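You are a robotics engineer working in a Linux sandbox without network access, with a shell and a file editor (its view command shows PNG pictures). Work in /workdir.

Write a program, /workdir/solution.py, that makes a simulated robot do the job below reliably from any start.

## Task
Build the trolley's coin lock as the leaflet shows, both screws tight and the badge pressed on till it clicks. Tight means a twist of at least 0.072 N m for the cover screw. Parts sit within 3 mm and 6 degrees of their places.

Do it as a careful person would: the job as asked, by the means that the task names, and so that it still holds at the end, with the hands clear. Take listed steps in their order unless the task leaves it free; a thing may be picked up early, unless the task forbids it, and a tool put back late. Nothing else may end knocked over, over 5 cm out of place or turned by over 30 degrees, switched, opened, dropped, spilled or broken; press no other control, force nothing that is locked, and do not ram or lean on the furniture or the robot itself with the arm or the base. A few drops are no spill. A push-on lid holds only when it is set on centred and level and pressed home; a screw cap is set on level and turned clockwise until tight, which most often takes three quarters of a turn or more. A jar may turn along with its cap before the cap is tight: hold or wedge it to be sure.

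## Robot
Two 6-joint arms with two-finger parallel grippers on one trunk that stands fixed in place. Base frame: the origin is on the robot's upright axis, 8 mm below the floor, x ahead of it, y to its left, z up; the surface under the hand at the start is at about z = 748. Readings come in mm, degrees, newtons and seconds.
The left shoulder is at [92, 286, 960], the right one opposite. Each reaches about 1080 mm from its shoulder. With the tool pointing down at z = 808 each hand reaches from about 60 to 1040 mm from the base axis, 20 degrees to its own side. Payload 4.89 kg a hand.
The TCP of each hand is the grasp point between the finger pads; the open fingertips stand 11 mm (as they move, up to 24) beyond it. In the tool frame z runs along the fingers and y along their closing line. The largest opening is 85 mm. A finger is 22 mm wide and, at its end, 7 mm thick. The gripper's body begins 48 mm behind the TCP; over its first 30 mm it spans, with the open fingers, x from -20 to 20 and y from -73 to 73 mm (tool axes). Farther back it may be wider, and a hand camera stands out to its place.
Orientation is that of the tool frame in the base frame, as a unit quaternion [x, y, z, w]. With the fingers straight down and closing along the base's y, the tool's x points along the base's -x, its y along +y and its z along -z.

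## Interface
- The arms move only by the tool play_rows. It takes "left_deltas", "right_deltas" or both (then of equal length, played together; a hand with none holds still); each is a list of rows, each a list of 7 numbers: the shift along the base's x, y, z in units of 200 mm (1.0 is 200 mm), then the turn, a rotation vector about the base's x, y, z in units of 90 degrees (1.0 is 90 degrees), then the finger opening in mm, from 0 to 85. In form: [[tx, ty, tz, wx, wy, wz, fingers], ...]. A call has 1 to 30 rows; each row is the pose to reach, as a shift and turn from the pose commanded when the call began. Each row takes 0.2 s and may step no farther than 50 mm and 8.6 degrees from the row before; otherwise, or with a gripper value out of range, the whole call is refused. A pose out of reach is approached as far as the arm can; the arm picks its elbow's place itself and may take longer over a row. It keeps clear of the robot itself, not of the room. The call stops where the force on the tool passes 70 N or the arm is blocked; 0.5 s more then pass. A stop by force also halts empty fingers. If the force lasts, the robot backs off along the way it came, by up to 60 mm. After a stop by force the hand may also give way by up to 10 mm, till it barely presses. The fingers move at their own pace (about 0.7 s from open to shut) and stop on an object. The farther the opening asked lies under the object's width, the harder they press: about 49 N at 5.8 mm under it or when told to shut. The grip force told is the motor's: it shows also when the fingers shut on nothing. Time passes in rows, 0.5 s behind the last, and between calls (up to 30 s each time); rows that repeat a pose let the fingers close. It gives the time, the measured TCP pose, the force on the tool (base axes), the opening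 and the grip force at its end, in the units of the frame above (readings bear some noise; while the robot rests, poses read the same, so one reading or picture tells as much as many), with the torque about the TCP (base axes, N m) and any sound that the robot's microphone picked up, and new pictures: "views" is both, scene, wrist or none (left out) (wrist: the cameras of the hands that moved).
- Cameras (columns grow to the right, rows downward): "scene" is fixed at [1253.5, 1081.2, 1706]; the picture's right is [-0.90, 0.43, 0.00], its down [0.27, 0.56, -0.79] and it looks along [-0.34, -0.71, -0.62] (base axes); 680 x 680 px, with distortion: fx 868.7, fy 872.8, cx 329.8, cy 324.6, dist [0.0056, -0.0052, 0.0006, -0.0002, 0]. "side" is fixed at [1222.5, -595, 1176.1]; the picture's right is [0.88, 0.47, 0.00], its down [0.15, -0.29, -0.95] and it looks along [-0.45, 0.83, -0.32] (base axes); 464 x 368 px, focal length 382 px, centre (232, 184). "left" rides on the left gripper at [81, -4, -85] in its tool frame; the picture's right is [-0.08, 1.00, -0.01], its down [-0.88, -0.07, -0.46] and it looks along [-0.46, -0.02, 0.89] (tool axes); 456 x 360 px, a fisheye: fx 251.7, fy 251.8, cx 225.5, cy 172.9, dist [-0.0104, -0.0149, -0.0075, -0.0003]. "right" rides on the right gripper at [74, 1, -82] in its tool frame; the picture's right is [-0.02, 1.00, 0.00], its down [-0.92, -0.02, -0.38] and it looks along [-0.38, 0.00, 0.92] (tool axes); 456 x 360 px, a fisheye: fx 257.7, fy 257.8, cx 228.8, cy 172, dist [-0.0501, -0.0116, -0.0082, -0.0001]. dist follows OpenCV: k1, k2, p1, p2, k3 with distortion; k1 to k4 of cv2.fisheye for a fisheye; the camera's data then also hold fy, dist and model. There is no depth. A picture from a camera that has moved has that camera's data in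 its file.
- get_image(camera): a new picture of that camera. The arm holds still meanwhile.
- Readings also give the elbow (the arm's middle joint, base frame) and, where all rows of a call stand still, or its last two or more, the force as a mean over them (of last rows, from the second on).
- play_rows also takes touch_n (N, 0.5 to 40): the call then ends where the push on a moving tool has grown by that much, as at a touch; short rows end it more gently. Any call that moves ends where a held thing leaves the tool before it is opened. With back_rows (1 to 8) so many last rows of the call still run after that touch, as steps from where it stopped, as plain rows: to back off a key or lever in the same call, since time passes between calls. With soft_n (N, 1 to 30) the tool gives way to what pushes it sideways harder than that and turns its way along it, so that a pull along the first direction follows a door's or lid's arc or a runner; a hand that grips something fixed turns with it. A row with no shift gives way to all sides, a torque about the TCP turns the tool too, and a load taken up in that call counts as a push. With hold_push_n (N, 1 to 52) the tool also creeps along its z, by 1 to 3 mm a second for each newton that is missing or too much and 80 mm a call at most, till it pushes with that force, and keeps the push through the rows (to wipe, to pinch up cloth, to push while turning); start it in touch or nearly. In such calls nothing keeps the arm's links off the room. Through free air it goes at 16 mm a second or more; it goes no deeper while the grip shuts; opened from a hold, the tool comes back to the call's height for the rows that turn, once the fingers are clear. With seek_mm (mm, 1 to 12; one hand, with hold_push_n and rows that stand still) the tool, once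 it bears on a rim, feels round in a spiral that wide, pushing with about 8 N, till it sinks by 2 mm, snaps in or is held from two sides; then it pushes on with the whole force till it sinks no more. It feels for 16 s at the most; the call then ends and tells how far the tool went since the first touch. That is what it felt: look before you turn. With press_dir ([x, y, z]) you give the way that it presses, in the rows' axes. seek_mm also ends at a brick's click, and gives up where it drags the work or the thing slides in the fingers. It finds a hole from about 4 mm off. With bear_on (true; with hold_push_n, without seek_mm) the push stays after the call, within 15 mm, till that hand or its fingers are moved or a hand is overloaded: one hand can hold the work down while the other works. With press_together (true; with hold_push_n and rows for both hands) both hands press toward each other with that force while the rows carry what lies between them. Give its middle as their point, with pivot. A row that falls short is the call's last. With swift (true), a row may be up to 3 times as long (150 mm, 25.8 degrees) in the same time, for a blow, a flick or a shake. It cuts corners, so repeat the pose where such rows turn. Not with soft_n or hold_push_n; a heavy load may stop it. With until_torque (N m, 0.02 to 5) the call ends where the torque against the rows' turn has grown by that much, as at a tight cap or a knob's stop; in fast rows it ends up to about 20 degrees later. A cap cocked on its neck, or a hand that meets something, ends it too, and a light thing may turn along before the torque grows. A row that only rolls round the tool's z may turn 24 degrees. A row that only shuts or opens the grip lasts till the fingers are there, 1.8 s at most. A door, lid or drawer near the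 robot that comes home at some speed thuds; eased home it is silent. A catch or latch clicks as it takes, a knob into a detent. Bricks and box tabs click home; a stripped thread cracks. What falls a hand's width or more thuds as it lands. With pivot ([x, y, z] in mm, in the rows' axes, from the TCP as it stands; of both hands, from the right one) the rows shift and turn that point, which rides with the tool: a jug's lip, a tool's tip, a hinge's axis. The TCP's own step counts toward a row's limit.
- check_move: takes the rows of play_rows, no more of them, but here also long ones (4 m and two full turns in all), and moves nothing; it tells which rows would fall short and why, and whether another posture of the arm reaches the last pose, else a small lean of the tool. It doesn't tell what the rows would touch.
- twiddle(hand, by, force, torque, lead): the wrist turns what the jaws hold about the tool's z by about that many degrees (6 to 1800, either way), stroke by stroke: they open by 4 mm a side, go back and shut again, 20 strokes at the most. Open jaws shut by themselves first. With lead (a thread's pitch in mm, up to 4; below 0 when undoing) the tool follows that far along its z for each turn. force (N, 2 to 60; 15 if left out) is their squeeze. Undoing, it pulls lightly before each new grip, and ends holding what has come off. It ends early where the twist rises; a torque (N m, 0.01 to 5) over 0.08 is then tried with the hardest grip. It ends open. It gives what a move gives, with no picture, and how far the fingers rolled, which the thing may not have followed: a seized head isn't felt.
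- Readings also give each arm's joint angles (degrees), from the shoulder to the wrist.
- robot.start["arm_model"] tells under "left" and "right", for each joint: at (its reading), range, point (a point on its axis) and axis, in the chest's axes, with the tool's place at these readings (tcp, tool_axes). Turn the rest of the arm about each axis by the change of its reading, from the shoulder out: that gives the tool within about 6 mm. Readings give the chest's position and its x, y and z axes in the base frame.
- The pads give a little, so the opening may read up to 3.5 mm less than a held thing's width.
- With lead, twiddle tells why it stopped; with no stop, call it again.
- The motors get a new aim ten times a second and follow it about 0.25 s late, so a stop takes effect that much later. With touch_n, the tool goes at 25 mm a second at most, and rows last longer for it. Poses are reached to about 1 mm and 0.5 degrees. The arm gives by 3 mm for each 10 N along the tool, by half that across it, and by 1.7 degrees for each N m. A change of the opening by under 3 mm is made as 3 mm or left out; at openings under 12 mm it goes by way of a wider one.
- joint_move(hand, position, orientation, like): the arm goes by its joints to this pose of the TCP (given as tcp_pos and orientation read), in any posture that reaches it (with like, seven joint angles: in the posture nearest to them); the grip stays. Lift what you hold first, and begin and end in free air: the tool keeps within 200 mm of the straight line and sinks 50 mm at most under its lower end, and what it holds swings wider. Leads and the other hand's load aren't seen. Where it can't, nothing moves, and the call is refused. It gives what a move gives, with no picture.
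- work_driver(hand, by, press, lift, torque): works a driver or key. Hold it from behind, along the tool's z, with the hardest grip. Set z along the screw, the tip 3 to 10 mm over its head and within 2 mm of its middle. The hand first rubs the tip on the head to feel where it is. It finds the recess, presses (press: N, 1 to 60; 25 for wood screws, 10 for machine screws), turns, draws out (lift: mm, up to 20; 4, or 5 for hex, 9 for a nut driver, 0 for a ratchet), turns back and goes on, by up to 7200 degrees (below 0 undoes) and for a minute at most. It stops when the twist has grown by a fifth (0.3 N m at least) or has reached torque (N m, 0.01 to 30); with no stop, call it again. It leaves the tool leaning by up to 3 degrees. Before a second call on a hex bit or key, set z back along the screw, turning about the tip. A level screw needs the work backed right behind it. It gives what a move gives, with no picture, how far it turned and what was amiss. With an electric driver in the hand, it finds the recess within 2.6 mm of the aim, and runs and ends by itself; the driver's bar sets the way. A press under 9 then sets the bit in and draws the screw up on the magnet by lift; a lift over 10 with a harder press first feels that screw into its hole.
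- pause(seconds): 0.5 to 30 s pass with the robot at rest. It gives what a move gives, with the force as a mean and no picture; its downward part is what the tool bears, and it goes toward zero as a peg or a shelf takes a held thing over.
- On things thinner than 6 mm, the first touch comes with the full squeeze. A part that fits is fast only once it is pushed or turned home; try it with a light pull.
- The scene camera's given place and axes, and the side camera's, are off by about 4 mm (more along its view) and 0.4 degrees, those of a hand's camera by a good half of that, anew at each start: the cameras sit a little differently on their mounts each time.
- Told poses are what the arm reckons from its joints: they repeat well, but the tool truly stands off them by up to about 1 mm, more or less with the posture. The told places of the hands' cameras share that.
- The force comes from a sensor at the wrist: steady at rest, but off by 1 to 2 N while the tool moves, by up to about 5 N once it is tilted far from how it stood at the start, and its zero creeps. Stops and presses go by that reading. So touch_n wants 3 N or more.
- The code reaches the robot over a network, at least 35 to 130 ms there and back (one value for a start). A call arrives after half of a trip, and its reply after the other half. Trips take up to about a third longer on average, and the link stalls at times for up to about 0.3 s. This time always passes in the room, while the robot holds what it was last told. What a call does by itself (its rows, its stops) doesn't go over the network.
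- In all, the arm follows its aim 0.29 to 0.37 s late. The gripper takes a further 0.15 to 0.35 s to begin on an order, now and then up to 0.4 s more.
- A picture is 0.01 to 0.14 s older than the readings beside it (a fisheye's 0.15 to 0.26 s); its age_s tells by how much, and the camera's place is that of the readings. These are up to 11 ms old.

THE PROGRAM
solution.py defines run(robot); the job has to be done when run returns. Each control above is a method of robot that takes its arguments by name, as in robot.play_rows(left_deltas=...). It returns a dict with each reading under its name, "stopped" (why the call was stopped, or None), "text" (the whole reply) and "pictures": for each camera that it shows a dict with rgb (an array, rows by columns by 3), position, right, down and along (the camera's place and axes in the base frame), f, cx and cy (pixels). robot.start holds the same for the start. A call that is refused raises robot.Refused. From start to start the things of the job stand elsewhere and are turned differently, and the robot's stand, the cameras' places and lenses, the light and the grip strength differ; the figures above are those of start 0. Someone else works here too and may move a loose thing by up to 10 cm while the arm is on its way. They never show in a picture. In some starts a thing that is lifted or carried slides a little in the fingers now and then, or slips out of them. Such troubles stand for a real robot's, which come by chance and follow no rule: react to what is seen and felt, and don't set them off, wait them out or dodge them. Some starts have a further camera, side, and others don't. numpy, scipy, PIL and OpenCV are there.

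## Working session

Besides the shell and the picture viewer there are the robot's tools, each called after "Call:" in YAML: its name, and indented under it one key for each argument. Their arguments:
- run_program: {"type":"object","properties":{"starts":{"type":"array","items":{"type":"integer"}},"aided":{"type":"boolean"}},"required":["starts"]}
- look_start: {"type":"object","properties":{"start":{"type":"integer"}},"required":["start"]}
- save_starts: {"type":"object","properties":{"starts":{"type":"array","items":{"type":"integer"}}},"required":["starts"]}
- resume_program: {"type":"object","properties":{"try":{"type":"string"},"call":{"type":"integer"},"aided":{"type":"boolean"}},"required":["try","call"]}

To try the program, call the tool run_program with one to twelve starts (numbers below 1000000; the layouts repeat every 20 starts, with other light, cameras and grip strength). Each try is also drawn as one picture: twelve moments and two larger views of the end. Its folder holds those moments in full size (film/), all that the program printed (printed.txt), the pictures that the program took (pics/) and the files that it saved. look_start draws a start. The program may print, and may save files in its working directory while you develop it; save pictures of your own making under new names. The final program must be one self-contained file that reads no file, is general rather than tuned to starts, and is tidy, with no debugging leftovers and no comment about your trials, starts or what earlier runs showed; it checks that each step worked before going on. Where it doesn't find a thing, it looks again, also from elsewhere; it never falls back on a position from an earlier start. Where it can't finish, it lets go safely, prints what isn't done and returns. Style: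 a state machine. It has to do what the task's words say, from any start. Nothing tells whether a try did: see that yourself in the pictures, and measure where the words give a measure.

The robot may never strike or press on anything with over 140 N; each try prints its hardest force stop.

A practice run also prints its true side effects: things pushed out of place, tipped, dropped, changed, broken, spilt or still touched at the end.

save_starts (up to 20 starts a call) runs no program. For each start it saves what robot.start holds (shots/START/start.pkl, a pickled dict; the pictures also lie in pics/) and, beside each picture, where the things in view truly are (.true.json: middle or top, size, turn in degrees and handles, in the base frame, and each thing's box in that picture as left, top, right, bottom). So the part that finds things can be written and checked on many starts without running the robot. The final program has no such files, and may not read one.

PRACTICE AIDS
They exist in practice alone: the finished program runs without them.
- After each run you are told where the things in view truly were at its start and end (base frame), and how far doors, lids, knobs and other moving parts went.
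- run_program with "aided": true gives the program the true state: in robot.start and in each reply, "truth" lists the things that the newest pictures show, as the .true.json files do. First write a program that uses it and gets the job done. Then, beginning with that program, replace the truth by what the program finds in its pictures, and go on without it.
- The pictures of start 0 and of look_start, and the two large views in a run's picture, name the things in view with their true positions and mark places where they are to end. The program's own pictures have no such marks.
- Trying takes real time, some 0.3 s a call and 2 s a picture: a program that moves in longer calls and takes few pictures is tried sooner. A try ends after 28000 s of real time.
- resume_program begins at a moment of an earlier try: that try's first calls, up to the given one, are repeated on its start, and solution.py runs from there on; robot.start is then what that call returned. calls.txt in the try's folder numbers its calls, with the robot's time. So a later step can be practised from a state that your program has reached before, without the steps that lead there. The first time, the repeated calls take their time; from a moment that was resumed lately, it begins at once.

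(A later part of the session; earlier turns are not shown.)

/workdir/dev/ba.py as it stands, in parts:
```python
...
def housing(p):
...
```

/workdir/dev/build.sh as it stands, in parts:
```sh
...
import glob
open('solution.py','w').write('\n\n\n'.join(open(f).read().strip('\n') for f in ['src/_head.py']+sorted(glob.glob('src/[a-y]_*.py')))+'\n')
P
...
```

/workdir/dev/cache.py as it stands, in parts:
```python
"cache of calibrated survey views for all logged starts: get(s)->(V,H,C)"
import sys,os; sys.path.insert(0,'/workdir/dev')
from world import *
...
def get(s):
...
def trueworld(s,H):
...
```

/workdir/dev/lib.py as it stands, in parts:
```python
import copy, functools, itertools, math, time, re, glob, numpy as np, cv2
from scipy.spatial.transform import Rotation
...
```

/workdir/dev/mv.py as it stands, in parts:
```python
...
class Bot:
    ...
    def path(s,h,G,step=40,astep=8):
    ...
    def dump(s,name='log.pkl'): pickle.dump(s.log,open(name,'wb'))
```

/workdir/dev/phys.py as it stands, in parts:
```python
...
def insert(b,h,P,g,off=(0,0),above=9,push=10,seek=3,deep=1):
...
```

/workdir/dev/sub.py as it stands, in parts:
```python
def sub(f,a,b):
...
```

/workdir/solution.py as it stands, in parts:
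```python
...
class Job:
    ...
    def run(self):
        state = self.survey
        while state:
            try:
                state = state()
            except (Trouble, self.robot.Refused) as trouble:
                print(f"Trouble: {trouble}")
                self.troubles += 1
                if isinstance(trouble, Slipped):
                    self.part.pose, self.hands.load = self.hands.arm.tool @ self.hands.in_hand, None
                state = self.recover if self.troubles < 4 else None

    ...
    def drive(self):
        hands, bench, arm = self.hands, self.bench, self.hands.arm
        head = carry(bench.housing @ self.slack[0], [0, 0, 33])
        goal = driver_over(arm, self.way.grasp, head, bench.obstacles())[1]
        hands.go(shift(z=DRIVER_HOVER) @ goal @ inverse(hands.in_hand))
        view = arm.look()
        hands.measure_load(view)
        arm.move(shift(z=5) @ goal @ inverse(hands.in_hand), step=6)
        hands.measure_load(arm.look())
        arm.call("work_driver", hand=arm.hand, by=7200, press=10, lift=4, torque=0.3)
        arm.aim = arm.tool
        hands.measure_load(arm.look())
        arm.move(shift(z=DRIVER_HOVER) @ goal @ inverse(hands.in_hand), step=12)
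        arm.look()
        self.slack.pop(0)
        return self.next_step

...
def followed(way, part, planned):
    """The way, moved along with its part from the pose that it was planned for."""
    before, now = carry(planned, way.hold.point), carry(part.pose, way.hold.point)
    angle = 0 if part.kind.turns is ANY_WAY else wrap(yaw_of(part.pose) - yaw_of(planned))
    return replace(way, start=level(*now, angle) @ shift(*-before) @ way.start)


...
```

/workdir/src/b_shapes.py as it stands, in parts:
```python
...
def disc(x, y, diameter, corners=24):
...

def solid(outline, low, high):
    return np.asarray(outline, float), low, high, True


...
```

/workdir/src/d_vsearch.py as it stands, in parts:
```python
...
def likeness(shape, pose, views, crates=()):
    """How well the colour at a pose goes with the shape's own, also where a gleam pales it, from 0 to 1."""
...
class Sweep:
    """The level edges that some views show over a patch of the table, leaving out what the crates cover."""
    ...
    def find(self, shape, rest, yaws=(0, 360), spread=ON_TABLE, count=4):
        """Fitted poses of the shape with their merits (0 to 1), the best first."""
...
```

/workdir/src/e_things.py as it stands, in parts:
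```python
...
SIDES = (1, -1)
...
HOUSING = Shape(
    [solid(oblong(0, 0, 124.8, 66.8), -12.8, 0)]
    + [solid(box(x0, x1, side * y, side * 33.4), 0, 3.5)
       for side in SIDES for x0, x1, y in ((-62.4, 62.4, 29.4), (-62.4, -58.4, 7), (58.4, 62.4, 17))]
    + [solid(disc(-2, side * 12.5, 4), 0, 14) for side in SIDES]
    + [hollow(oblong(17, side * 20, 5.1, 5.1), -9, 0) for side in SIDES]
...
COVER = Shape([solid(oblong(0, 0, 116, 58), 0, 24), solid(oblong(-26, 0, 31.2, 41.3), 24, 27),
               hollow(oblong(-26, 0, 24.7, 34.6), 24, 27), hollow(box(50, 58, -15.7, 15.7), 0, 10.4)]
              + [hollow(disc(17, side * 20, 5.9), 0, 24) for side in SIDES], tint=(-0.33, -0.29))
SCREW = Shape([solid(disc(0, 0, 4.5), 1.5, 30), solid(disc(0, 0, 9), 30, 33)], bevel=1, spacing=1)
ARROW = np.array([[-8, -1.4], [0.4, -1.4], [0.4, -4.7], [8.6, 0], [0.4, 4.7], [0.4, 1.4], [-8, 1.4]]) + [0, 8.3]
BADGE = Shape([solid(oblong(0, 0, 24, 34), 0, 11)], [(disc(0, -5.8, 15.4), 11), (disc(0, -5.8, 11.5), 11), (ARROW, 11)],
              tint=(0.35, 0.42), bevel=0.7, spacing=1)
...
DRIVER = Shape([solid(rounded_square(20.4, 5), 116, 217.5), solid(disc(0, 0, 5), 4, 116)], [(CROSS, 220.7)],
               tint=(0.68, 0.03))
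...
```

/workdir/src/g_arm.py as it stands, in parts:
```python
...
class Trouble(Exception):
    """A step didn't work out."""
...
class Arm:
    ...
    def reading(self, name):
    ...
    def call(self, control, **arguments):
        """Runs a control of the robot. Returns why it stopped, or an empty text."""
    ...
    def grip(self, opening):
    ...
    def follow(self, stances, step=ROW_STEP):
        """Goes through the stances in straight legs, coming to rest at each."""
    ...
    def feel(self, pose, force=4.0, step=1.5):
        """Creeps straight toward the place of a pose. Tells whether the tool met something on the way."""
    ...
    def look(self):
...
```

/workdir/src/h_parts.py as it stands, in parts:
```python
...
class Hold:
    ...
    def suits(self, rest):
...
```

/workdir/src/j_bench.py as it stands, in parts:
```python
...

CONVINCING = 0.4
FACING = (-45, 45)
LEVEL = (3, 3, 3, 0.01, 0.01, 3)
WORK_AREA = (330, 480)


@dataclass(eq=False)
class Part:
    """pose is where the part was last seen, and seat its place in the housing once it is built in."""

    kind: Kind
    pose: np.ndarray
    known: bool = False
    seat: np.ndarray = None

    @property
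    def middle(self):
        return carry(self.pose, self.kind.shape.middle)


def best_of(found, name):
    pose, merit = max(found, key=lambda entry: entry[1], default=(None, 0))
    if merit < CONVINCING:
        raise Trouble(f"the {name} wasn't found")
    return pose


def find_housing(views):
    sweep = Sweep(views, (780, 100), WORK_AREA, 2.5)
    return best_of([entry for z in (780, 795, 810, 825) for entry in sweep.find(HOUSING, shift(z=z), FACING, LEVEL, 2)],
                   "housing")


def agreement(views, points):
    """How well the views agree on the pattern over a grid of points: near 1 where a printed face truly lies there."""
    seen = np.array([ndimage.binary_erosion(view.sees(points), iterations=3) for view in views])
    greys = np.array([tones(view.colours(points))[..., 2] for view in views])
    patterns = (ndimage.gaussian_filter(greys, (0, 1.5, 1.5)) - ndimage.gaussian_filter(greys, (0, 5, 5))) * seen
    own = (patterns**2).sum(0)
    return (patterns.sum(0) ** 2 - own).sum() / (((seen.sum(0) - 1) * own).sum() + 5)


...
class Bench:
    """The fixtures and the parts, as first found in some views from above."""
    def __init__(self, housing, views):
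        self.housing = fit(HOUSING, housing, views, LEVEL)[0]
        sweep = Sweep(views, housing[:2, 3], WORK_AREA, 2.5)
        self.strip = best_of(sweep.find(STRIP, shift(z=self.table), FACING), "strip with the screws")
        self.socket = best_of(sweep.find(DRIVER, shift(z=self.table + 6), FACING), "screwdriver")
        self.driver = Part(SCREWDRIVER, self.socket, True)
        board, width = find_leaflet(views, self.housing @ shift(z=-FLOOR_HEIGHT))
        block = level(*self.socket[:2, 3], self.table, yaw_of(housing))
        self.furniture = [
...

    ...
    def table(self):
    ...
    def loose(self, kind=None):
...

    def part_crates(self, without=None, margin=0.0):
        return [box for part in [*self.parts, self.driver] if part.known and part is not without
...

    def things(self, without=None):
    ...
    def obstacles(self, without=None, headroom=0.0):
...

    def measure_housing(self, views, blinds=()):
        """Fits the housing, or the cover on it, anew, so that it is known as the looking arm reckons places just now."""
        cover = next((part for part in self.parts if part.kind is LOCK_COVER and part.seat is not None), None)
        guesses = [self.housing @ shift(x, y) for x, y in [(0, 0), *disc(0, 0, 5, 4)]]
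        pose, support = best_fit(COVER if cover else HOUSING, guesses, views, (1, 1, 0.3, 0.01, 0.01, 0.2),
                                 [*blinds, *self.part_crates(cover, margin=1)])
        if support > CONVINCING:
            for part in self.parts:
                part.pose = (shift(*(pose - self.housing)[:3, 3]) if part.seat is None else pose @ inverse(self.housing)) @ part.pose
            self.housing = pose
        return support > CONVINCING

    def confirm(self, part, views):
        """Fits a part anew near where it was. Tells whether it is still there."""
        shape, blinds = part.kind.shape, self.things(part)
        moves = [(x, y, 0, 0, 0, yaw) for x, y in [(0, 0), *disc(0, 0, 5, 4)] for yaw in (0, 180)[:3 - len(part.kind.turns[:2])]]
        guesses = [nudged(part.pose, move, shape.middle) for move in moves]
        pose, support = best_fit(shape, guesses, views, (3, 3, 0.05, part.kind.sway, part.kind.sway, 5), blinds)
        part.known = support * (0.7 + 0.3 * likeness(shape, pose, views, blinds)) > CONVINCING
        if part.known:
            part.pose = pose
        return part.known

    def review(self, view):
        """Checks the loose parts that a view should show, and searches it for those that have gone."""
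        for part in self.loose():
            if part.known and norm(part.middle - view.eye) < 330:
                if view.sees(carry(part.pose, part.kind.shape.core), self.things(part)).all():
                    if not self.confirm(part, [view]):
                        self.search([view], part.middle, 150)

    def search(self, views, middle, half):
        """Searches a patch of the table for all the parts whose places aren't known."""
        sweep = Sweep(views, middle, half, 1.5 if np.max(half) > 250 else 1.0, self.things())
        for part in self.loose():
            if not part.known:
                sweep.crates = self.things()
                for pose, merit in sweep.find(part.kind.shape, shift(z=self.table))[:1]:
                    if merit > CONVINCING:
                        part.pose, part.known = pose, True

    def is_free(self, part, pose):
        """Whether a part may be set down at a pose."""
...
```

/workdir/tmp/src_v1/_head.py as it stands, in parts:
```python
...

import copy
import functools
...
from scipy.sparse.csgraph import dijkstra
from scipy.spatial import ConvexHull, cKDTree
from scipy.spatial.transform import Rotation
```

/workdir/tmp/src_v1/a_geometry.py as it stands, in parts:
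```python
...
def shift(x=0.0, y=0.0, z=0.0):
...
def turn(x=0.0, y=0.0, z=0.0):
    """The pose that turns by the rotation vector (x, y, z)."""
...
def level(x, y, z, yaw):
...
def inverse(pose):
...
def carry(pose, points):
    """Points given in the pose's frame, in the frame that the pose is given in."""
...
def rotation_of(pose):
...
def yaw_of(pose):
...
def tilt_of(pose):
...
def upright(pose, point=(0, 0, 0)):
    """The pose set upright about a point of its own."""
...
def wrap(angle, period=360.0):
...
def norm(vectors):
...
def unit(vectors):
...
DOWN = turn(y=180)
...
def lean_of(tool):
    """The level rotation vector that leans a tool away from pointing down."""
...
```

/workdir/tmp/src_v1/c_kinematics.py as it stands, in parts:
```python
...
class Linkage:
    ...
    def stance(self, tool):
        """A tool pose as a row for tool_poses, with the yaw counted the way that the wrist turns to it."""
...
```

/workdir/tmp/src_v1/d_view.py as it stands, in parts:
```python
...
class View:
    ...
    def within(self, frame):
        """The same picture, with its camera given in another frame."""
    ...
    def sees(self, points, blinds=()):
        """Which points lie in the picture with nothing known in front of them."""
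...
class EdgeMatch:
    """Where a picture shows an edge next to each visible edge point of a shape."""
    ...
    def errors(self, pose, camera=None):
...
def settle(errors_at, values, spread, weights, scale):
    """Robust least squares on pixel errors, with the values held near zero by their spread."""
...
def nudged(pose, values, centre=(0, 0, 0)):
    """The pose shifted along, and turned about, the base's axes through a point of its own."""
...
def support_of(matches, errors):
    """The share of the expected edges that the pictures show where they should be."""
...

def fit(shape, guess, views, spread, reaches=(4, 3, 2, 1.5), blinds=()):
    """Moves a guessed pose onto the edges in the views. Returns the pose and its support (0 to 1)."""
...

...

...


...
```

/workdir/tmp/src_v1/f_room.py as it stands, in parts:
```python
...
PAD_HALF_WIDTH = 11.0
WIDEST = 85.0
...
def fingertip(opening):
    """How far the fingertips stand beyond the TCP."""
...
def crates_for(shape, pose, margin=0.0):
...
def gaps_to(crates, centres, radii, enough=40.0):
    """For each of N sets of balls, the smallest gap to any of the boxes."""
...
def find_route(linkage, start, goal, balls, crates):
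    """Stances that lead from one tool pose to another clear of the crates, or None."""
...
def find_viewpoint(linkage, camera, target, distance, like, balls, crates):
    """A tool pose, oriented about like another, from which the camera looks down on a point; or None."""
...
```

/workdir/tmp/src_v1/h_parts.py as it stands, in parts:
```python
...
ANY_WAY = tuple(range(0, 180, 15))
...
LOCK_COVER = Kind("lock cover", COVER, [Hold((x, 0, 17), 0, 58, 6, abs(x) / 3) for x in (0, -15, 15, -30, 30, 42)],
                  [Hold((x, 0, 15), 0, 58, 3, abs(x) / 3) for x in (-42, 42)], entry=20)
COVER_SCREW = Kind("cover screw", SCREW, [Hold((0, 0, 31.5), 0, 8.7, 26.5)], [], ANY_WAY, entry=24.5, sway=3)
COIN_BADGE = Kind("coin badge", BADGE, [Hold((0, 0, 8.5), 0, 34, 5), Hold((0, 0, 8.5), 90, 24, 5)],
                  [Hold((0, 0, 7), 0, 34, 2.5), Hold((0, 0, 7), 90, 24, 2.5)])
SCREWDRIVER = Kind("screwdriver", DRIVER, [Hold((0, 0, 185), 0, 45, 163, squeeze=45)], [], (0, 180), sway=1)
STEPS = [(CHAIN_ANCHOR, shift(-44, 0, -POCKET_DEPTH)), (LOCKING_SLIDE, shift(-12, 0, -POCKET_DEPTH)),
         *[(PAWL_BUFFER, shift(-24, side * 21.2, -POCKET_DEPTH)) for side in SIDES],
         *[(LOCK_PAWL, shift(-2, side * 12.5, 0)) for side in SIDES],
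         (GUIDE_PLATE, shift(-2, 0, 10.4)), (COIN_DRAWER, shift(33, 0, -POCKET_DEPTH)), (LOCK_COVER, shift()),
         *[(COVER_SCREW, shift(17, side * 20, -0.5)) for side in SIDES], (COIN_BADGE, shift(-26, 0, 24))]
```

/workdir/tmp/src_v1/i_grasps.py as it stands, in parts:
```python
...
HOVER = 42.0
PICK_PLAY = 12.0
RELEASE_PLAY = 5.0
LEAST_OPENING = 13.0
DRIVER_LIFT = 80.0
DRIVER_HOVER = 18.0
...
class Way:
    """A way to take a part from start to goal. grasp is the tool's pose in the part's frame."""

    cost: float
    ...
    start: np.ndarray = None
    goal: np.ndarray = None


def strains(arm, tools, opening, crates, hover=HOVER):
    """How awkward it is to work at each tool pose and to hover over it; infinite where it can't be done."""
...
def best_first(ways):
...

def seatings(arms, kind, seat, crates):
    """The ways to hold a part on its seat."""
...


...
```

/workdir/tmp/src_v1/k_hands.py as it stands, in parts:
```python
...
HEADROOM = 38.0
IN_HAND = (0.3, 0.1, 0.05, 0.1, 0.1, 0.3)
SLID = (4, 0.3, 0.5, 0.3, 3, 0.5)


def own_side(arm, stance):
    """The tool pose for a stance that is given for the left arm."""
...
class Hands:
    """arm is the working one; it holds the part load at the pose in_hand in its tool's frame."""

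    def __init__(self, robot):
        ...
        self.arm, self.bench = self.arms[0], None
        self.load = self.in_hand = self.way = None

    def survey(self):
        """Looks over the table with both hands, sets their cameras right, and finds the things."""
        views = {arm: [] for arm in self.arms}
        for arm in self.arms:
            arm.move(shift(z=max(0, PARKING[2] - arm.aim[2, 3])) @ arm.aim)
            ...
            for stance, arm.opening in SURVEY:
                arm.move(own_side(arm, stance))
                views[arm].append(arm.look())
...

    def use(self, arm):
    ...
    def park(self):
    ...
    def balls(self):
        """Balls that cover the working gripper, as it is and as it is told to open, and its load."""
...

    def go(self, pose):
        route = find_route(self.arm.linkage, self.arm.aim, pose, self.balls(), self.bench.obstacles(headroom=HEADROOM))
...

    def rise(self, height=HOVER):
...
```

View /workdir/tmp/a.png

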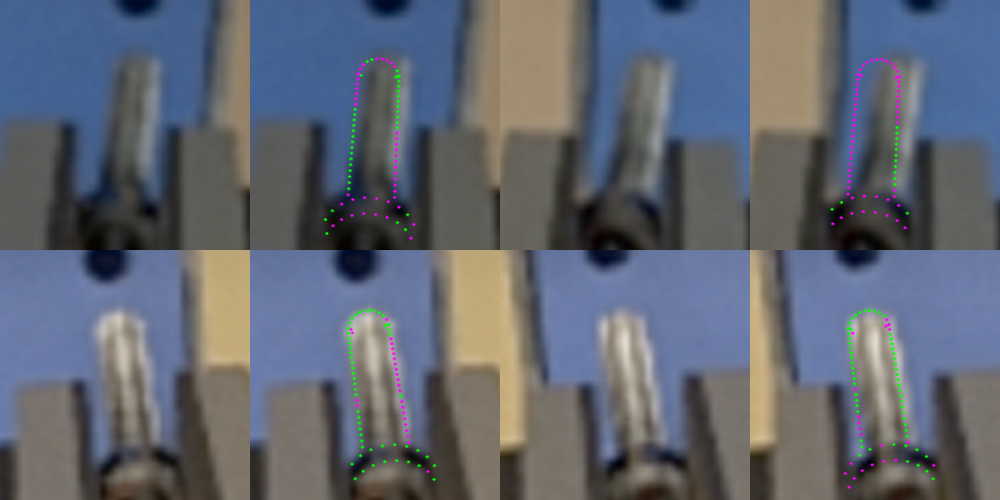

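```bash
cd /workdir && python - <<'E'
import sys; sys.path.insert(0,'dev')
from sub import sub
sub('src/e_things.py','solid(disc(0, 0, 4.5), 1.5, 30), solid(disc(0, 0, 9), 30, 33)], bevel=1','solid(disc(0, 0, 4.9), 1.5, 30), solid(disc(0, 0, 9), 30, 33)], bevel=0.7')
s=open('src/j_bench.py').read()
a=s.index('@dataclass'); b=s.index('def best_of')
s=s[:a]+'''@dataclass(eq=False)
class Part:
    """pose is where the part was last seen, and seat its place in the housing once it is built in."""

    kind: Kind
    pose: np.ndarray
    known: bool = False
    seat: np.ndarray = None

    @property
    def middle(self):
        return carry(self.pose, self.kind.shape.middle)

    @property
    def rest(self):
        return min(self.kind.rests, key=lambda rest: tilt_of(self.pose @ inverse(rest)))

    @property
    def tipped(self):
        return tilt_of(self.rest) > 0

    @property
    def levelled(self):
        """The pose without a slant that the part may have, kept in place where it is held."""
        return upright(self.pose @ inverse(self.rest), carry(self.rest, self.kind.holds[0].point)) @ self.rest

    @property
    def yaw_spread(self):
        return 0.001 if self.kind.turns == ANY_WAY and not self.tipped else 5


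'''+s[b:]
a=s.index('    def measure_housing')
s=s[:a]+'''    def measure_housing(self, views, blinds=()):
        """Fits the housing, or the cover on it, anew, so that it is known as the looking arm reckons places just now."""
        cover = next(iter(self.seated(LOCK_COVER)), None)
        pose, support = fit(COVER if cover else HOUSING, self.housing, views, (1, 1, 0.3, 0.01, 0.01, 0.2),
                            blinds=[*blinds, *self.part_crates(cover, margin=1)])
        if support > CLEAR:
            for part in self.parts:
                move = shift(*(pose - self.housing)[:3, 3]) if part.seat is None else pose @ inverse(self.housing)
                part.pose = move @ part.pose
            self.housing = pose

    def confirm(self, part, views):
        """Fits a part anew near where it was. Tells whether it is still there."""
        kind, blinds = part.kind, self.things(part)
        yaws = (0,) if 180 in kind.turns or kind.turns == ANY_WAY else (0, 180)
        guesses = [nudged(part.pose, (x, y, 0, 0, 0, yaw), kind.shape.middle) for x, y in around(2.5) for yaw in yaws]
        pose, support = best_fit(kind.shape, guesses, views, (3, 3, 0.05, kind.sway, kind.sway, part.yaw_spread), blinds)
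        part.known = support * (0.7 + 0.3 * likeness(kind.shape, pose, views, blinds)) > CONVINCING
        if part.known:
            part.pose = pose
        return part.known

    def sits(self, part, goal, views):
        """Fits a part that has been let go over its seat. Tells whether it is there and straight."""
        shape, blinds = part.kind.shape, self.things(part)
        pose, support = fit(shape, goal, views, (1, 1, 0.3, 0.3, 0.3, part.yaw_spread), blinds=blinds)
        if support < CERTAIN:
            moves = [(x, y, z, 0, 0, 0) for x, y in around(3) for z in (0, 4)]
            guesses = [nudged(goal, move) for move in moves + [(0, 0, 0, 0, 0, k * part.yaw_spread) for k in range(-5, 6)]]
            astray = best_fit(shape, guesses, views, (3, 3, 3, 6, 6, part.yaw_spread), blinds)
            if astray[1] > support + 0.12:
                pose, support = astray
        part.known = support > CONVINCING
        if part.known:
            part.pose = pose
        off = norm(part.middle - carry(goal, shape.middle)), norm(rotation_of(part.pose @ inverse(goal)))
        return part.known and all(np.less(off, SEAT_TOLERANCE))

    def review(self, view):
        """Checks the loose parts that a view should show, and searches it for those that have gone."""
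        for part in self.loose():
            if part.known and norm(part.middle - view.eye) < 330:
                if view.sees(carry(part.pose, part.kind.shape.core), self.things(part)).all():
                    if not self.confirm(part, [view]):
                        self.search([view], part.middle, 150)

    def search(self, views, middle, half):
        """Searches a patch of the table for all the parts whose places aren't known, lying as they did."""
        sweep = Sweep(views, middle, half, 1.5 if np.max(half) > 250 else 1.0, self.things())
        for part in self.loose():
            if not part.known:
                sweep.crates = self.things()
                for pose, merit in sweep.find(part.kind.shape, shift(z=self.table) @ part.rest)[:1]:
                    if merit > CONVINCING:
                        part.pose, part.known = pose, True

    def rummage(self, part, views, middle):
        """Poses with their merits at which a part may have come down near a spot: on any face, also on the housing."""
        shape = part.kind.shape
        sweep = Sweep(views, middle, 150, 1.0, self.things())
        found = [(pose, merit * (1 - tilt_of(rest) / 1200)) for rest in part.kind.rests
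                 for pose, merit in sweep.find(shape, shift(z=self.table) @ rest, spread=FALLEN, count=3)]
        if norm((middle - self.housing[:3, 3])[:2]) < 120:
            sweep = Sweep(views, self.housing[:2, 3], 90, 1.0)
            heights = (24,) if self.seated(LOCK_COVER) else (0, 10)
            others = self.part_crates(margin=-1)
            found += [(pose, 0.9 * merit * (1 - tilt_of(rest) / 1200)) for rest in part.kind.rests for z in heights
                      for pose, merit in sweep.find(shape, shift(z=self.housing[2, 3] + z) @ rest, spread=PERCHED, count=3)
                      if gaps_to(others, carry(pose, shape.core)[None], 0)[0] > 0]
        return found

    def is_free(self, part, pose):
        """Whether a part may be set down at a pose."""
        points = carry(pose, part.kind.shape.points[::9])
        return norm(points.mean(0) - self.housing[:3, 3]) < 300 and gaps_to(self.things(part), points[None], 0)[0] > 18
'''
s=s.replace('''CONVINCING = 0.4
''','''CONVINCING, CLEAR, CERTAIN = 0.4, 0.5, 0.7
SEAT_TOLERANCE = (2.6, 4.5)
''').replace('''WORK_AREA =''','''FALLEN = (3, 3, 0.3, 1, 1, 5)
PERCHED = (3, 3, 4, 8, 8, 5)
WORK_AREA =''').replace('''    def part_crates(''','''    def seated(self, kind):
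        return [part for part in self.parts if part.seat is not None and part.kind is kind]

    def part_crates(''')
open('src/j_bench.py','w').write(s)
sub('src/b_shapes.py','''def solid(outline''','''def around(*radii):
    """The origin, and points in rings about it."""
    return np.concatenate([[(0, 0)], *(disc(0, 0, 2 * radius, 4 + 6 * ring) for ring, radius in enumerate(radii))])


def solid(outline''')
s=open('src/k_hands.py').read()
a=s.index('    def go(self')
s=s[:a]+'''    def rise(self):
        """Goes straight back up to the height from which the tool last went down among the things."""
        height, self.hover = self.hover, None
        if height is not None:
            self.arm.move(shift(z=height - self.arm.aim[2, 3]) @ self.arm.aim, step=12)

    def go(self, pose):
        self.rise()
        route = find_route(self.arm.linkage, self.arm.aim, pose, self.balls(), self.bench.obstacles(headroom=HEADROOM))
        if route is None:
            raise Trouble(f"the {self.arm.hand} arm has no clear route")
        self.arm.follow(route)

    def viewpoint(self, target, distance=185.0, like=None):
        arm = self.arm
        return find_viewpoint(arm.linkage, arm.mount[:3, 3], target, distance, arm.aim if like is None else like,
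                              self.balls(), self.bench.obstacles(headroom=HEADROOM))

    def look_at(self, target, distance=185.0, like=None):
        pose = self.viewpoint(target, distance, like)
        if pose is None:
            raise Trouble(f"the {self.arm.hand} camera can't get near enough")
        self.go(pose)
        return self.arm.look()

    def look_around(self, spot):
        """Views of a spot from three sides, by the nearer arm."""
        self.use(min(self.arms, key=lambda arm: norm(arm.linkage.base - spot) - 100 * (arm is self.arm)))
        self.arm.opening = WIDEST
        targets = [spot + [x, y, 0] for x, y in disc(0, 0, -120, 3)]
        return [self.look_at(target, 215) for target in targets if self.viewpoint(target, 215) is not None]

    def take(self, part, way):
        """Goes down from the hover over a part, grips it and lifts it."""
        arm, tool, self.hover = self.arm, way.start @ way.grasp, self.arm.aim[2, 3]
        arm.move(shift(z=self.hover - tool[2, 3] - 8) @ tool)
        if not arm.feel(shift(z=5) @ tool, 7, step=4):
            arm.feel(shift(z=-2 * part.tipped) @ tool, 5)
        if arm.tool[2, 3] - tool[2, 3] > 3:
            raise Trouble(f"the fingers met something beside the {part.kind.name}")
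        arm.grip(way.hold.width - way.hold.squeeze)
        if not -5 < arm.width - way.hold.width < 2.5 or arm.width < 1.2 or arm.reading("finger_force") < 5:
            arm.grip(way.opening)
            raise Trouble(f"the {part.kind.name} wasn't gripped")
        x, _, z = (inverse(tool) @ arm.tool)[:3, 3]
        self.way = replace(way, grasp=way.grasp @ shift(x, 0, z))
        self.load, self.in_hand, self.taken_at, part.known = part, inverse(self.way.grasp), arm.tool, False
        self.rise()

    def measure_load(self, view):
        """Finds how far the load has sunk or turned between the fingers."""
        kind, point = self.load.kind, self.way.hold.point
        frame = level(*view.tool[:3, 3], math.degrees(math.atan2(-view.tool[0, 1], view.tool[1, 1])))
        gripped = inverse(frame) @ view.tool @ inverse(self.way.grasp)
        swing = min(6, 150 / kind.shape.radius)
        moves = [(0, 0, -sink, 0, pitch, 0) for sink in (0, 2.5, 5) for pitch in (0, -swing, swing)]
        moves += [(0, 0, 0, side * kind.sway, 0, side * swing) for side in SIDES]
        pose, support = best_fit(kind.shape, [nudged(gripped, move, point) for move in moves], [view.within(frame)],
                                 (0.15, 0.15, 2, max(0.3, kind.sway), swing / 3, swing / 3), pivot=point)
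        if support > CONVINCING:
            change = np.r_[carry(pose, point) - carry(gripped, point), rotation_of(pose @ inverse(gripped))]
            self.in_hand = inverse(view.tool) @ frame @ nudged(gripped, change * (np.abs(change) > kind.blur), point)

    def bring(self, goal, height=HOVER):
        """Carries the load to a height over a goal, and looks how it hangs. Returns that view."""
        self.go(shift(z=height) @ goal @ self.way.grasp)
        self.hover = self.arm.aim[2, 3]
        view = self.arm.look()
        self.measure_load(view)
        return view

    def lower(self, goal, start, force=4.0):
        """Lowers the load toward a goal from a height over it, till it touches. Returns how far it stays above."""
        arm, tool = self.arm, goal @ inverse(self.in_hand)
        arm.move(shift(z=start) @ tool, step=12)
        arm.feel(shift(z=-2) @ tool, force)
        return arm.tool[2, 3] - tool[2, 3]

    def nest(self, goal):
        """Lowers the load into a pocket, feeling round for it where it lands on the rim."""
        kind = self.load.kind
        if self.lower(goal, kind.entry + 7) > ON_THE_RIM:
            felt = self.arm.rest(3, hold_push_n=10, seek_mm=3)
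            if not felt and (self.arm.tool @ self.in_hand - goal)[2, 3] > ON_THE_RIM:
                raise Trouble(f"the {kind.name} didn't go in")

    def thread(self, goal, entry):
        """Lowers the load onto a pin or into a hole that begins at some height, trying anew a little aside till it goes."""
        for x, y in around(1.4, 2.2, 3.6):
            if self.lower(shift(*self.arm.aim[:2, :2] @ [x, y]) @ goal, entry + 7) < entry - 4:
                self.arm.feel(shift(z=(goal @ inverse(self.in_hand) - self.arm.aim)[2, 3] - 1) @ self.arm.aim)
                return
            self.arm.move(shift(z=4) @ self.arm.aim)
        raise Trouble(f"the {self.load.kind.name} didn't go in")

    def release(self):
        part, arm = self.load, self.arm
        part.pose, part.known, self.load = arm.tool @ self.in_hand, True, None
        arm.grip(max(self.way.hold.width + RELEASE_PLAY, LEAST_OPENING) if part.kind is not SCREWDRIVER else self.way.opening)
        self.rise()

    def lose_load(self):
        """Notes that the load has slipped out where the tool is now."""
        if self.load:
            self.load.pose, self.load = self.arm.tool @ self.in_hand, None
'''
s=s.replace('''IN_HAND = (0.3, 0.1, 0.05, 0.1, 0.1, 0.3)
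SLID = (4, 0.3, 0.5, 0.3, 3, 0.5)
''','ON_THE_RIM = 2.5\n').replace('''        self.load = self.in_hand = self.way = None
''','''        self.load = self.in_hand = self.way = self.taken_at = self.hover = None
''').replace('''it holds the part load at the pose in_hand in its tool's frame."""''','''it holds the part load, taken in some way, at the pose in_hand in its tool's frame."""''')
open('src/k_hands.py','w').write(s)
s=open('src/d_view.py').read()
a=s.index('def fit(')
s=s[:a]+'''def fit(shape, guess, views, spread, reaches=(4, 3, 2, 1.5), blinds=(), pivot=None):
    """Moves a guessed pose onto the edges in the views. Returns the pose and its support (0 to 1).

    spread tells how freely it shifts along the base's axes and turns about them, through its pivot or middle.
    """
    values, pose_at = np.zeros(6), functools.partial(nudged, guess, centre=shape.middle if pivot is None else pivot)

    def errors_at(trial):
        pose = pose_at(trial)
        return np.concatenate([match.errors(pose) for match in matches])

    for reach in reaches:
        matches = [EdgeMatch(view, shape, pose_at(values), reach, blinds) for view in views]
        weights = np.concatenate([match.share * match.strength for match in matches])
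        values = settle(errors_at, values, np.asarray(spread, float), weights, 0.7 * reach)
    return pose_at(values), support_of(matches, errors_at(values))


def best_fit(shape, guesses, views, spread, blinds=(), pivot=None):
    """Fits from the most promising of several guesses."""
    rough = [fit(shape, guess, views, spread, (5, 3), blinds, pivot) for guess in guesses]
    return fit(shape, max(rough, key=lambda result: result[1])[0], views, spread, blinds=blinds, pivot=pivot)
'''
open('src/d_view.py','w').write(s)

s=open('src/i_grasps.py').read()
a=s.index('def seatings(')
s=s[:a]+'''def placings(arms, holds, rest, leans, goals, crates):
    """For each grasp of a part that lies in some rest, the best of some goals (poses with costs) to hold it at."""
    ways, (poses, extras) = [], map(np.array, zip(*goals))
    for arm, hold, flip, lean in itertools.product(arms, holds, (0, 180), leans):
        grasp = hold.grasp(flip, lean, rest)
        lean_at_goal = norm(lean_of(poses[0] @ grasp))
        if hold.suits(rest) and hold.suits(poses[0]) and lean_at_goal < max(leans) + 1:
            costs = extras + strains(arm, poses @ grasp, hold.width + RELEASE_PLAY, crates)
            cost = costs.min() + hold.cost + lean_at_goal
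            ways.append(Way(cost, arm, hold, grasp, hold.width + PICK_PLAY, goal=poses[costs.argmin()]))
    return best_first(ways)


def pickings(ways, starts, crates):
    """Those of the ways that can take the part up, for each pose in starts."""
    found, groups = [], {}
    for way in ways:
        groups.setdefault((way.arm, way.opening), []).append(way)
    for (arm, opening), group in groups.items():
        pairs = list(itertools.product(group, starts))
        costs = strains(arm, [start @ way.grasp for way, start in pairs], opening, crates)
        found += [replace(way, cost=way.cost + cost, start=start) for (way, start), cost in zip(pairs, costs)]
    return best_first(found)


class Planner:
    """Finds ways to bring one part to its seat, if need be by way of other spots of the table."""

    def __init__(self, arms, bench, part):
        self.arms, self.bench, self.part, self.kind = arms, bench, part, part.kind
        self.pose, self.rest, self.crates = part.levelled, part.rest, bench.obstacles(part)

    def best_way(self, seat, bearable):
        """The next thing to do with the part: seat it, or set it upright, or shift it where the cost of that isn't bearable."""
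        if not self.part.tipped:
            ways, starts = self.seatings(seat), [self.pose @ turn(z=angle) for angle in self.kind.turns]
        else:
            ways, starts = self.droppings(seat) if self.kind is COVER_SCREW else self.rightings(), [self.pose]
            bearable += 70
        direct = next(iter(pickings(ways, starts, self.crates)), None)
        if ways and (direct is None or direct.cost > bearable):
            return self.shifting(ways) or direct
        return direct

    def seatings(self, seat):
        goals = [(seat @ turn(z=angle), 0) for angle in self.kind.turns]
        ways = placings(self.arms, self.kind.holds, self.rest, range(-15, 16, 3), goals, self.crates)
        return [replace(way, seats=True) for way in ways]

    def droppings(self, seat):
        """The ways to bring a lying screw into its hole, as deep as the fingers allow."""
        goals = [(seat @ level(0, 0, z, angle), 3 * z) for z in range(0, 17, 4) for angle in range(0, 360, 15)]
        ways = placings(self.arms, self.kind.holds, self.rest, WIDE_LEANS, goals, self.crates)
        return [replace(way, seats=True) for way in ways]

    def rightings(self):
        """The ways to roll a part on toward standing upright."""
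        for rest in self.kind.rests:
            if tilt_of(rest) < tilt_of(self.rest) - 45 and tilt_of(rest @ inverse(self.rest)) < 110:
                pose = shift(*(self.part.middle - carry(rest, self.kind.shape.middle))[:2], self.bench.table) @ rest
                goals = self.free_spots(pose, around(50, 100, 160), range(0, 360, 45))
                holds = self.kind.other_holds or self.kind.holds
                ways = goals and placings(self.arms, holds, self.rest, WIDE_LEANS, goals, self.crates)
                if ways:
                    return ways
        return []

    def free_spots(self, pose, offsets, angles):
        """Poses on the table to which the part may be shifted and turned, with their costs."""
        sink = self.bench.table - carry(pose, self.kind.shape.corners)[:, 2].min()
        moves = [(x, y, sink, 0, 0, angle) for x, y in offsets for angle in angles]
        goals = [(nudged(pose, move, self.kind.shape.middle), 0.06 * norm(move)) for move in moves]
        return list(itertools.compress(goals, self.bench.are_free(self.part, [goal for goal, _ in goals])))

    def liftings(self):
        """All ways to take the part up, also leant far, or askew so that the closing fingers turn it."""
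        found = []
        for hold, skew in itertools.product(self.kind.holds + self.kind.other_holds, range(-30, 31, 6)):
            slant = math.radians(abs(skew))
            opening = hold.width / math.cos(slant) + 2.5 * PAD_HALF_WIDTH * math.tan(slant) + PICK_PLAY
            if opening <= WIDEST and hold.suits(self.rest):
                cost = hold.cost + 2 * hold.tips + 1.5 * abs(skew)
                ways = [Way(cost + abs(lean), arm, hold, hold.grasp(flip, lean, self.rest), opening)
                        for arm in self.arms for flip in (0, 180) for lean in WIDE_LEANS]
                found += pickings(ways, [nudged(self.pose, (0, 0, 0, 0, 0, skew), hold.point)], self.crates)
        return best_first(found)

    def shifting(self, next_ways):
        """A way to move the part to a spot from which one of the next ways is easier, or None."""
        groups, found = {}, []
        for way in next_ways:
            groups.setdefault((way.arm, *np.round(way.grasp[:3, 1])), []).append(way)
        favourites = [way for ways in groups.values() for way in ways[:3]]
        for lifting in self.liftings()[:8]:
            goals = self.free_spots(lifting.start, around(35, 65, 100, 140, 190, 250), (0, 20, -20, 45, -45, 90, -90, 180))
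            costs = strains(lifting.arm, [goal @ lifting.grasp for goal, _ in goals], lifting.opening, self.crates)
            ways = best_first(replace(lifting, cost=lifting.cost + cost + strain, goal=goal)
                              for (goal, cost), strain in zip(goals, costs))
            onward = {id(way.start): way.cost for way in reversed(pickings(favourites, [way.goal for way in ways], self.crates))}
            for way in ways:
                way.cost += onward.get(id(way.goal), 150 + 0.3 * norm((way.goal - self.bench.housing)[:3, 3]))
            found += ways
            if onward:
                break
        return min(found, key=lambda way: way.cost, default=None)


def driver_over(arm, grasp, point, crates):
    """The strain and the pose for holding the screwdriver with its tip at a point, as upright as the arm can."""
    x, y = unit(point[:2] - arm.linkage.base[:2])
    choices = list(itertools.product(range(-90, 91, 10), range(9)))
    poses = np.array([shift(*point) @ turn(lean * y, -lean * x) @ turn(z=yaw) for yaw, lean in choices])
    costs = strains(arm, poses @ grasp, SCREWDRIVER.holds[0].width, crates, DRIVER_HOVER) + np.abs(choices) @ [0.03, 3]
    return costs.min(), poses[costs.argmin()]


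def driver_pickings(arms, pose, heads, crates):
    """The ways to take the screwdriver from its block so that it can be set on all the screws' heads."""
    ways, hold = [], SCREWDRIVER.holds[0]
    for arm, flip in itertools.product(arms, (0, 180)):
        way = Way(0, arm, hold, hold.grasp(flip, 0), hold.width + 2 * PICK_PLAY, pose)
        way.cost += strains(arm, pose @ way.grasp, way.opening, crates, DRIVER_LIFT)[0]
        way.cost += max(driver_over(arm, way.grasp, head, crates)[0] for head in heads) + flip / 20
        ways.append(way)
    return best_first(ways)
'''
s=s.replace('''    goal: np.ndarray = None
''','''    goal: np.ndarray = None
    seats: bool = False
''').replace('''from start to goal. grasp''','''from start to goal, which may be its seat. grasp''')
open('src/i_grasps.py','w').write(s)
s=open('src/j_bench.py').read(); a=s.index('    def is_free')
s=s[:a]+'''    def are_free(self, part, poses):
        """For each pose, whether a part may be set down there."""
        points = np.array([carry(pose, part.kind.shape.points[::9]) for pose in poses])
        return (norm(points.mean(1) - self.housing[:3, 3]) < 300) & (gaps_to(self.things(part), points, 0) > 18)
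'''
open('src/j_bench.py','w').write(s)
E
cat > src/m_job.py <<'E'
# ---------------------------------------------------------------------------
# The job, as a state machine: each state does one thing and returns the next
# ---------------------------------------------------------------------------

MOST_TROUBLES = 7
MOST_PLANS = 14


class Hopeless(Exception):
    """The job can't be finished."""


def unmoved(before, part):
    """Whether a part is still about at the pose for which a way was planned."""
    change = part.pose @ inverse(before)
    return norm(carry(change, part.middle) - part.middle) < 4 and abs(yaw_of(change)) < 6


def followed(way, before, part):
    """The way, moved along with its part from the pose that it was planned for."""
    start, now = carry(before, way.hold.point), carry(part.pose, way.hold.point)
    return replace(way, start=level(*now, yaw_of(part.pose @ inverse(before))) @ shift(*-start) @ way.start)


class Job:
    """steps are the parts still to seat, and slack the seats of the screws still to tighten."""

    def __init__(self, robot):
        self.robot, self.hands = robot, Hands(robot)
        self.steps = list(STEPS)
        self.slack = [seat for kind, seat in STEPS if kind is COVER_SCREW]
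        self.clicked = False
        self.part = self.way = self.goal = None
        self.plans = self.shifts = self.troubles = 0

    @property
    def bench(self):
        return self.hands.bench

    def run(self):
        state = self.survey
        while state:
            try:
                state = state()
            except (Trouble, Hopeless, ValueError, self.robot.Refused) as trouble:
                print(f"Trouble: {trouble}")
                self.troubles += 1
                if isinstance(trouble, Slipped):
                    self.hands.lose_load()
                state = self.give_up if isinstance(trouble, Hopeless) or self.troubles > MOST_TROUBLES else self.go_on

    def survey(self):
        self.hands.survey(self.troubles)
        return self.next_step

    def next_step(self):
        self.part, self.plans, self.shifts, self.troubles = None, 0, 0, 0
        return self.go_on

    def go_on(self):
        """Takes the present step up from where it stands."""
        load = self.hands.load
        if self.bench is None:
            return self.survey
        if load is self.bench.driver:
            return self.drive if self.slack else self.stow_driver
        if load:
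            return self.seat if self.way.seats else self.set_down
        if self.slack and len(self.bench.seated(COVER_SCREW)) == len(SIDES):
            return self.fetch_driver
        if self.steps:
            return self.plan
        return self.finish if self.clicked else self.press_badge

    def plan(self):
        """Picks the part for this step and a way to bring it on toward its seat."""
        (kind, seat), bench = self.steps[0], self.bench
        self.plans += 1
        if self.plans > MOST_PLANS:
            raise Hopeless(f"the {kind.name} couldn't be brought to its place")
        parts = [self.part] if self.part else bench.loose(kind)
        ways = {part: Planner(self.hands.arms, bench, part).best_way(bench.housing @ seat, 25 + 10 * self.shifts)
                for part in parts if part.known}
        self.part = min(parts, key=lambda part: ways[part].cost if ways.get(part) else math.inf)
        if not self.part.known:
            return self.seek_part
        self.way = ways[self.part]
        if self.way is None:
            self.part.known = False
            raise Trouble(f"there is no way to take the {kind.name}")
        return self.approach

    def seek_part(self):
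        """Looks for a lost part, first where it last was and then ever farther off."""
        part, bench, found = self.part, self.bench, []
        spots = carry(bench.housing, [(x, y, 0) for x in (-10, 150) for y in range(-400, 401, 200)])
        for count, spot in enumerate([part.middle, *sorted(spots, key=lambda spot: norm(spot - part.middle))]):
            spot = np.r_[spot[:2], bench.table]
            found += bench.rummage(part, self.hands.look_around(spot), spot)
            if any(merit > max(CONVINCING, 0.6 - 0.05 * count) for _, merit in found):
                break
        part.pose, part.known = best_of(found, part.kind.name), True
        return self.plan

    def approach(self):
        """Looks at the part from above and from the hover, from where it is then taken."""
        hands, bench, part, way = self.hands, self.bench, self.part, self.way
        planned = part.pose
        hands.use(way.arm)
        hands.rise()
        hands.arm.opening = way.opening
        first = hands.look_at(part.middle, like=way.start @ way.grasp)
        bench.review(first)
        if not (part.known and unmoved(planned, part)):
            return self.plan
        hands.go(shift(z=HOVER) @ followed(way, planned, part).start @ way.grasp)
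        second = hands.arm.look()
        if not (bench.confirm(part, [second]) and bench.confirm(part, [first, second]) and unmoved(planned, part)):
            return self.plan
        hands.take(part, followed(way, planned, part))
        return self.go_on

    def set_down(self):
        hands = self.hands
        hands.bring(self.way.goal)
        hands.lower(self.way.goal, 12)
        hands.release()
        self.shifts += 1
        self.part.pose = self.way.goal
        self.bench.review(hands.look_at(self.part.middle))
        return self.plan

    def seat(self):
        hands, bench, kind = self.hands, self.bench, self.part.kind
        in_housing = inverse(bench.housing) @ self.way.goal
        view = hands.bring(self.way.goal)
        bench.measure_housing([view], crates_for(kind.shape, view.tool @ hands.in_hand, 1))
        seat = self.steps[0][1]
        self.goal = seat @ turn(z=15 * round(yaw_of(in_housing) / 15))
        short = 4 * round((in_housing - seat)[2, 3] / 4) if kind is COVER_SCREW else 0
        hands.arm.sounds = ""
        if kind.threaded:
            hands.thread(shift(z=short) @ bench.housing @ self.goal, kind.entry - short)
        else:
            hands.nest(bench.housing @ self.goal)
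        hands.release()
        return self.inspect

    def inspect(self):
        """Checks that the part sits in its place; if it doesn't, it is taken again."""
        hands, bench, part = self.hands, self.bench, self.part
        part.pose = bench.housing @ self.goal
        views = [hands.arm.look(), hands.look_at(part.middle, 160)]
        bench.measure_housing(views)
        if not bench.sits(part, bench.housing @ self.goal, views):
            raise Trouble(f"the {part.kind.name} doesn't sit in its place")
        part.seat = self.steps.pop(0)[1]
        if part.kind is LOCK_COVER:
            bench.housing = part.pose = upright(part.pose)
        return self.next_step

    def fetch_driver(self):
        hands, bench = self.hands, self.bench
        driver, planned = bench.driver, bench.driver.pose
        if not driver.known:
            raise Hopeless("the screwdriver is lost")
        heads = [carry(bench.housing @ seat, SCREW_HEAD) for seat in self.slack]
        way = next(iter(driver_pickings(hands.arms, driver.levelled, heads, bench.obstacles(driver))), None)
        if way is None:
            raise Hopeless("there is no way to bring the screwdriver to the screws")
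        hands.use(way.arm)
        hands.rise()
        hands.arm.opening = way.opening
        first = hands.look_at(carry(driver.pose, way.hold.point), 230 + 20 * self.troubles, like=way.start @ way.grasp)
        hands.go(shift(z=DRIVER_LIFT) @ way.start @ way.grasp)
        views = [first, hands.arm.look()]
        if not bench.confirm(driver, views):
            driver.known = True
            driver.pose = find_driver(Sweep(views, planned[:2, 3], 200, 2), bench.table)
            raise Trouble("the screwdriver has been moved")
        hands.take(driver, followed(way, planned, driver))
        hands.measure_load(hands.arm.look())
        bench.socket = upright(hands.taken_at @ hands.in_hand, (0, 0, SCREWDRIVER.entry))
        return self.next_step

    def drive(self):
        """Runs a screw in till the driver's clutch clicks."""
        hands, bench, arm = self.hands, self.bench, self.hands.arm
        head = carry(bench.housing @ self.slack[0], SCREW_HEAD)
        goal = driver_over(arm, hands.way.grasp, head, bench.obstacles())[1]
        view = hands.bring(goal, DRIVER_HOVER)
        bench.measure_housing([view], crates_for(DRIVER, view.tool @ hands.in_hand, 1))
        aside = arm.aim[:3, :2] @ around(2.5, 4)[self.troubles]
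        tool = shift(*carry(bench.housing @ self.slack[0], SCREW_HEAD) - head + aside) @ goal @ inverse(hands.in_hand)
        arm.move(shift(z=12) @ tool, step=6)
        if arm.feel(shift(z=6) @ tool):
            arm.move(shift(z=5) @ arm.aim)
        arm.sounds = ""
        stopped = arm.call("work_driver", hand=arm.hand, by=7200, press=10, lift=4, torque=0.3)
        arm.aim = arm.tool
        depth = tool[2, 3] - arm.tool[2, 3]
        hands.rise()
        if "click" not in arm.sounds or not 1 < depth < 11:
            raise Trouble(f"the screw didn't come tight ({stopped})")
        self.slack.pop(0)
        return self.next_step

    def stow_driver(self):
        hands = self.hands
        hands.bring(self.bench.socket, DRIVER_LIFT)
        hands.thread(self.bench.socket, SCREWDRIVER.entry)
        hands.release()
        return self.next_step

    def press_badge(self):
        """Presses on the badge with the shut fingers, ever harder, till it clicks."""
        hands, arm, badge = self.hands, self.hands.arm, self.bench.seated(COIN_BADGE)[0]
        hands.rise()
        arm.grip(0)
        top = carry(self.bench.housing @ badge.seat, [0, 0, BADGE.high[2] + fingertip(0)])
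        tool = level(*top, arm.linkage.stance(arm.aim)[3]) @ DOWN
        hands.go(shift(z=HOVER) @ tool)
        hands.hover = arm.aim[2, 3]
        arm.move(shift(z=8) @ tool, step=12)
        arm.feel(shift(z=-5) @ tool)
        for force in (20, 35, 52, 52):
            arm.rest(8, hold_push_n=force)
            self.clicked = "snap" in arm.sounds or "click" in arm.sounds
            if self.clicked:
                return self.finish
        raise Trouble("the badge didn't click")

    def give_up(self):
        """Puts back what is held, and says what is left to do."""
        hands = self.hands
        with contextlib.suppress(Trouble, ValueError, self.robot.Refused):
            if hands.load:
                spot = hands.taken_at @ hands.in_hand
                hands.bring(spot, DRIVER_LIFT if hands.load is self.bench.driver else HOVER)
                hands.lower(spot, hands.hover - hands.taken_at[2, 3])
                hands.release()
        undone = [f"seat the {kind.name}" for kind, _ in self.steps] + ["tighten a cover screw"] * len(self.slack)
        print("Not done:", ", ".join(undone + ["press the badge on"]))
        return self.finish

    def finish(self):
        """Takes the hand clear of the work."""
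        with contextlib.suppress(Trouble, ValueError, self.robot.Refused):
            if self.bench:
                self.hands.park()


def run(robot):
    Job(robot).run()
E
python - <<'E'
import sys; sys.path.insert(0,'/workdir/dev')
from sub import sub
sub('src/_head.py','import copy','import contextlib\nimport copy'); sub('src/_head.py','ConvexHull, ',''); sub('dev/lib.py','import copy,','import contextlib, copy,')
sub('src/j_bench.py','''best_of(sweep.find(DRIVER, shift(z=self.table + 6), FACING), "screwdriver")''','find_driver(sweep, self.table)')
sub('src/j_bench.py','''def agreement(''','''def find_driver(sweep, table):
    return best_of(sweep.find(DRIVER, shift(z=table + 6), FACING), "screwdriver")


def agreement(''')
sub('src/k_hands.py','''    def survey(self):
        """Looks over the table with both hands, sets their cameras right, and finds the things."""
        views = {arm: [] for arm in self.arms}
''','''    def survey(self, attempt):
        """Looks over the table with both hands, sets their cameras right, and finds the things."""
        views, aside = {arm: [] for arm in self.arms}, shift(*-around(35, 60)[attempt])
''')
sub('src/k_hands.py','arm.move(own_side(arm, stance))','arm.move(aside @ own_side(arm, stance))')
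E
cat > tmp/sv.py <<'E'
import sys; sys.path.insert(0,'/workdir/dev')
from cache import *
import lib
_f=Sweep.find; M=[]
def ff(s,sh,*a,**k): r=_f(s,sh,*a,**k); M.append((sh,r)); return r
Sweep.find=ff
for s in sorted(starts())[int(sys.argv[1])::2]:
    V,H,C=get(s); W=trueworld(s,H); t=time.time(); M.clear()
    try: B=Bench(H,V)
    except Trouble as e: print(s,e); continue
    out=[]
    for p in B.parts:
        sh=p.kind.shape; T=min([T for n,_,T in W['parts'] if n==p.kind.name],key=lambda T:norm(carry(T,sh.middle)-p.middle))
        d=norm((carry(T,sh.middle)-p.middle)[:2]); a=0 if len(p.kind.turns)>2 else wrap(yaw_of(T)-yaw_of(p.pose),360/len(p.kind.turns))
        if not p.known or d>4 or abs(a)>6: out.append(f'{p.kind.name}:'+(f'{d:.0f},{a:.0f}' if p.known else 'MISS'))
    print(s,*out,'min %.2f'%min(r[0][1] if r else 0 for _,r in M),f'{time.time()-t:.0f}s',end='; ')
    class P(pickle.Pickler):
        def persistent_id(s,o): return next((k for k,v in vars(lib).items() if v is o),None) if isinstance(o,(Kind,Shape)) else None
    P(open(f'/workdir/tmp/bench{s}.pkl','wb')).dump(B)
E
sh tmp/two.sh tmp/sv.py
```

```text
40 min 0.71 23s; 42 min 0.62 23s; 44 min 0.51 23s; 46 min 0.63 23s; 48 min 0.70 23s; 50 min 0.63 24s; 52 min 0.64 23s; 54 min 0.60 22s; 56 min 0.61 21s; 58 min 0.66 22s; 60 min 0.63 21s; 62 min 0.55 22s; 64 min 0.62 22s; 41 min 0.62 23s; 43 coin drawer:2,-180 min 0.57 24s; 45 min 0.60 23s; 47 min 0.64 23s; 49 min 0.59 23s; 51 coin drawer:0,180 min 0.61 24s; 53 min 0.61 24s; 55 min 0.65 23s; 57 min 0.60 22s; 59 min 0.65 22s; 61 min 0.66 22s; 63 min 0.58 23s; 66 coin drawer:1,180 min 0.59 23s; 
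```

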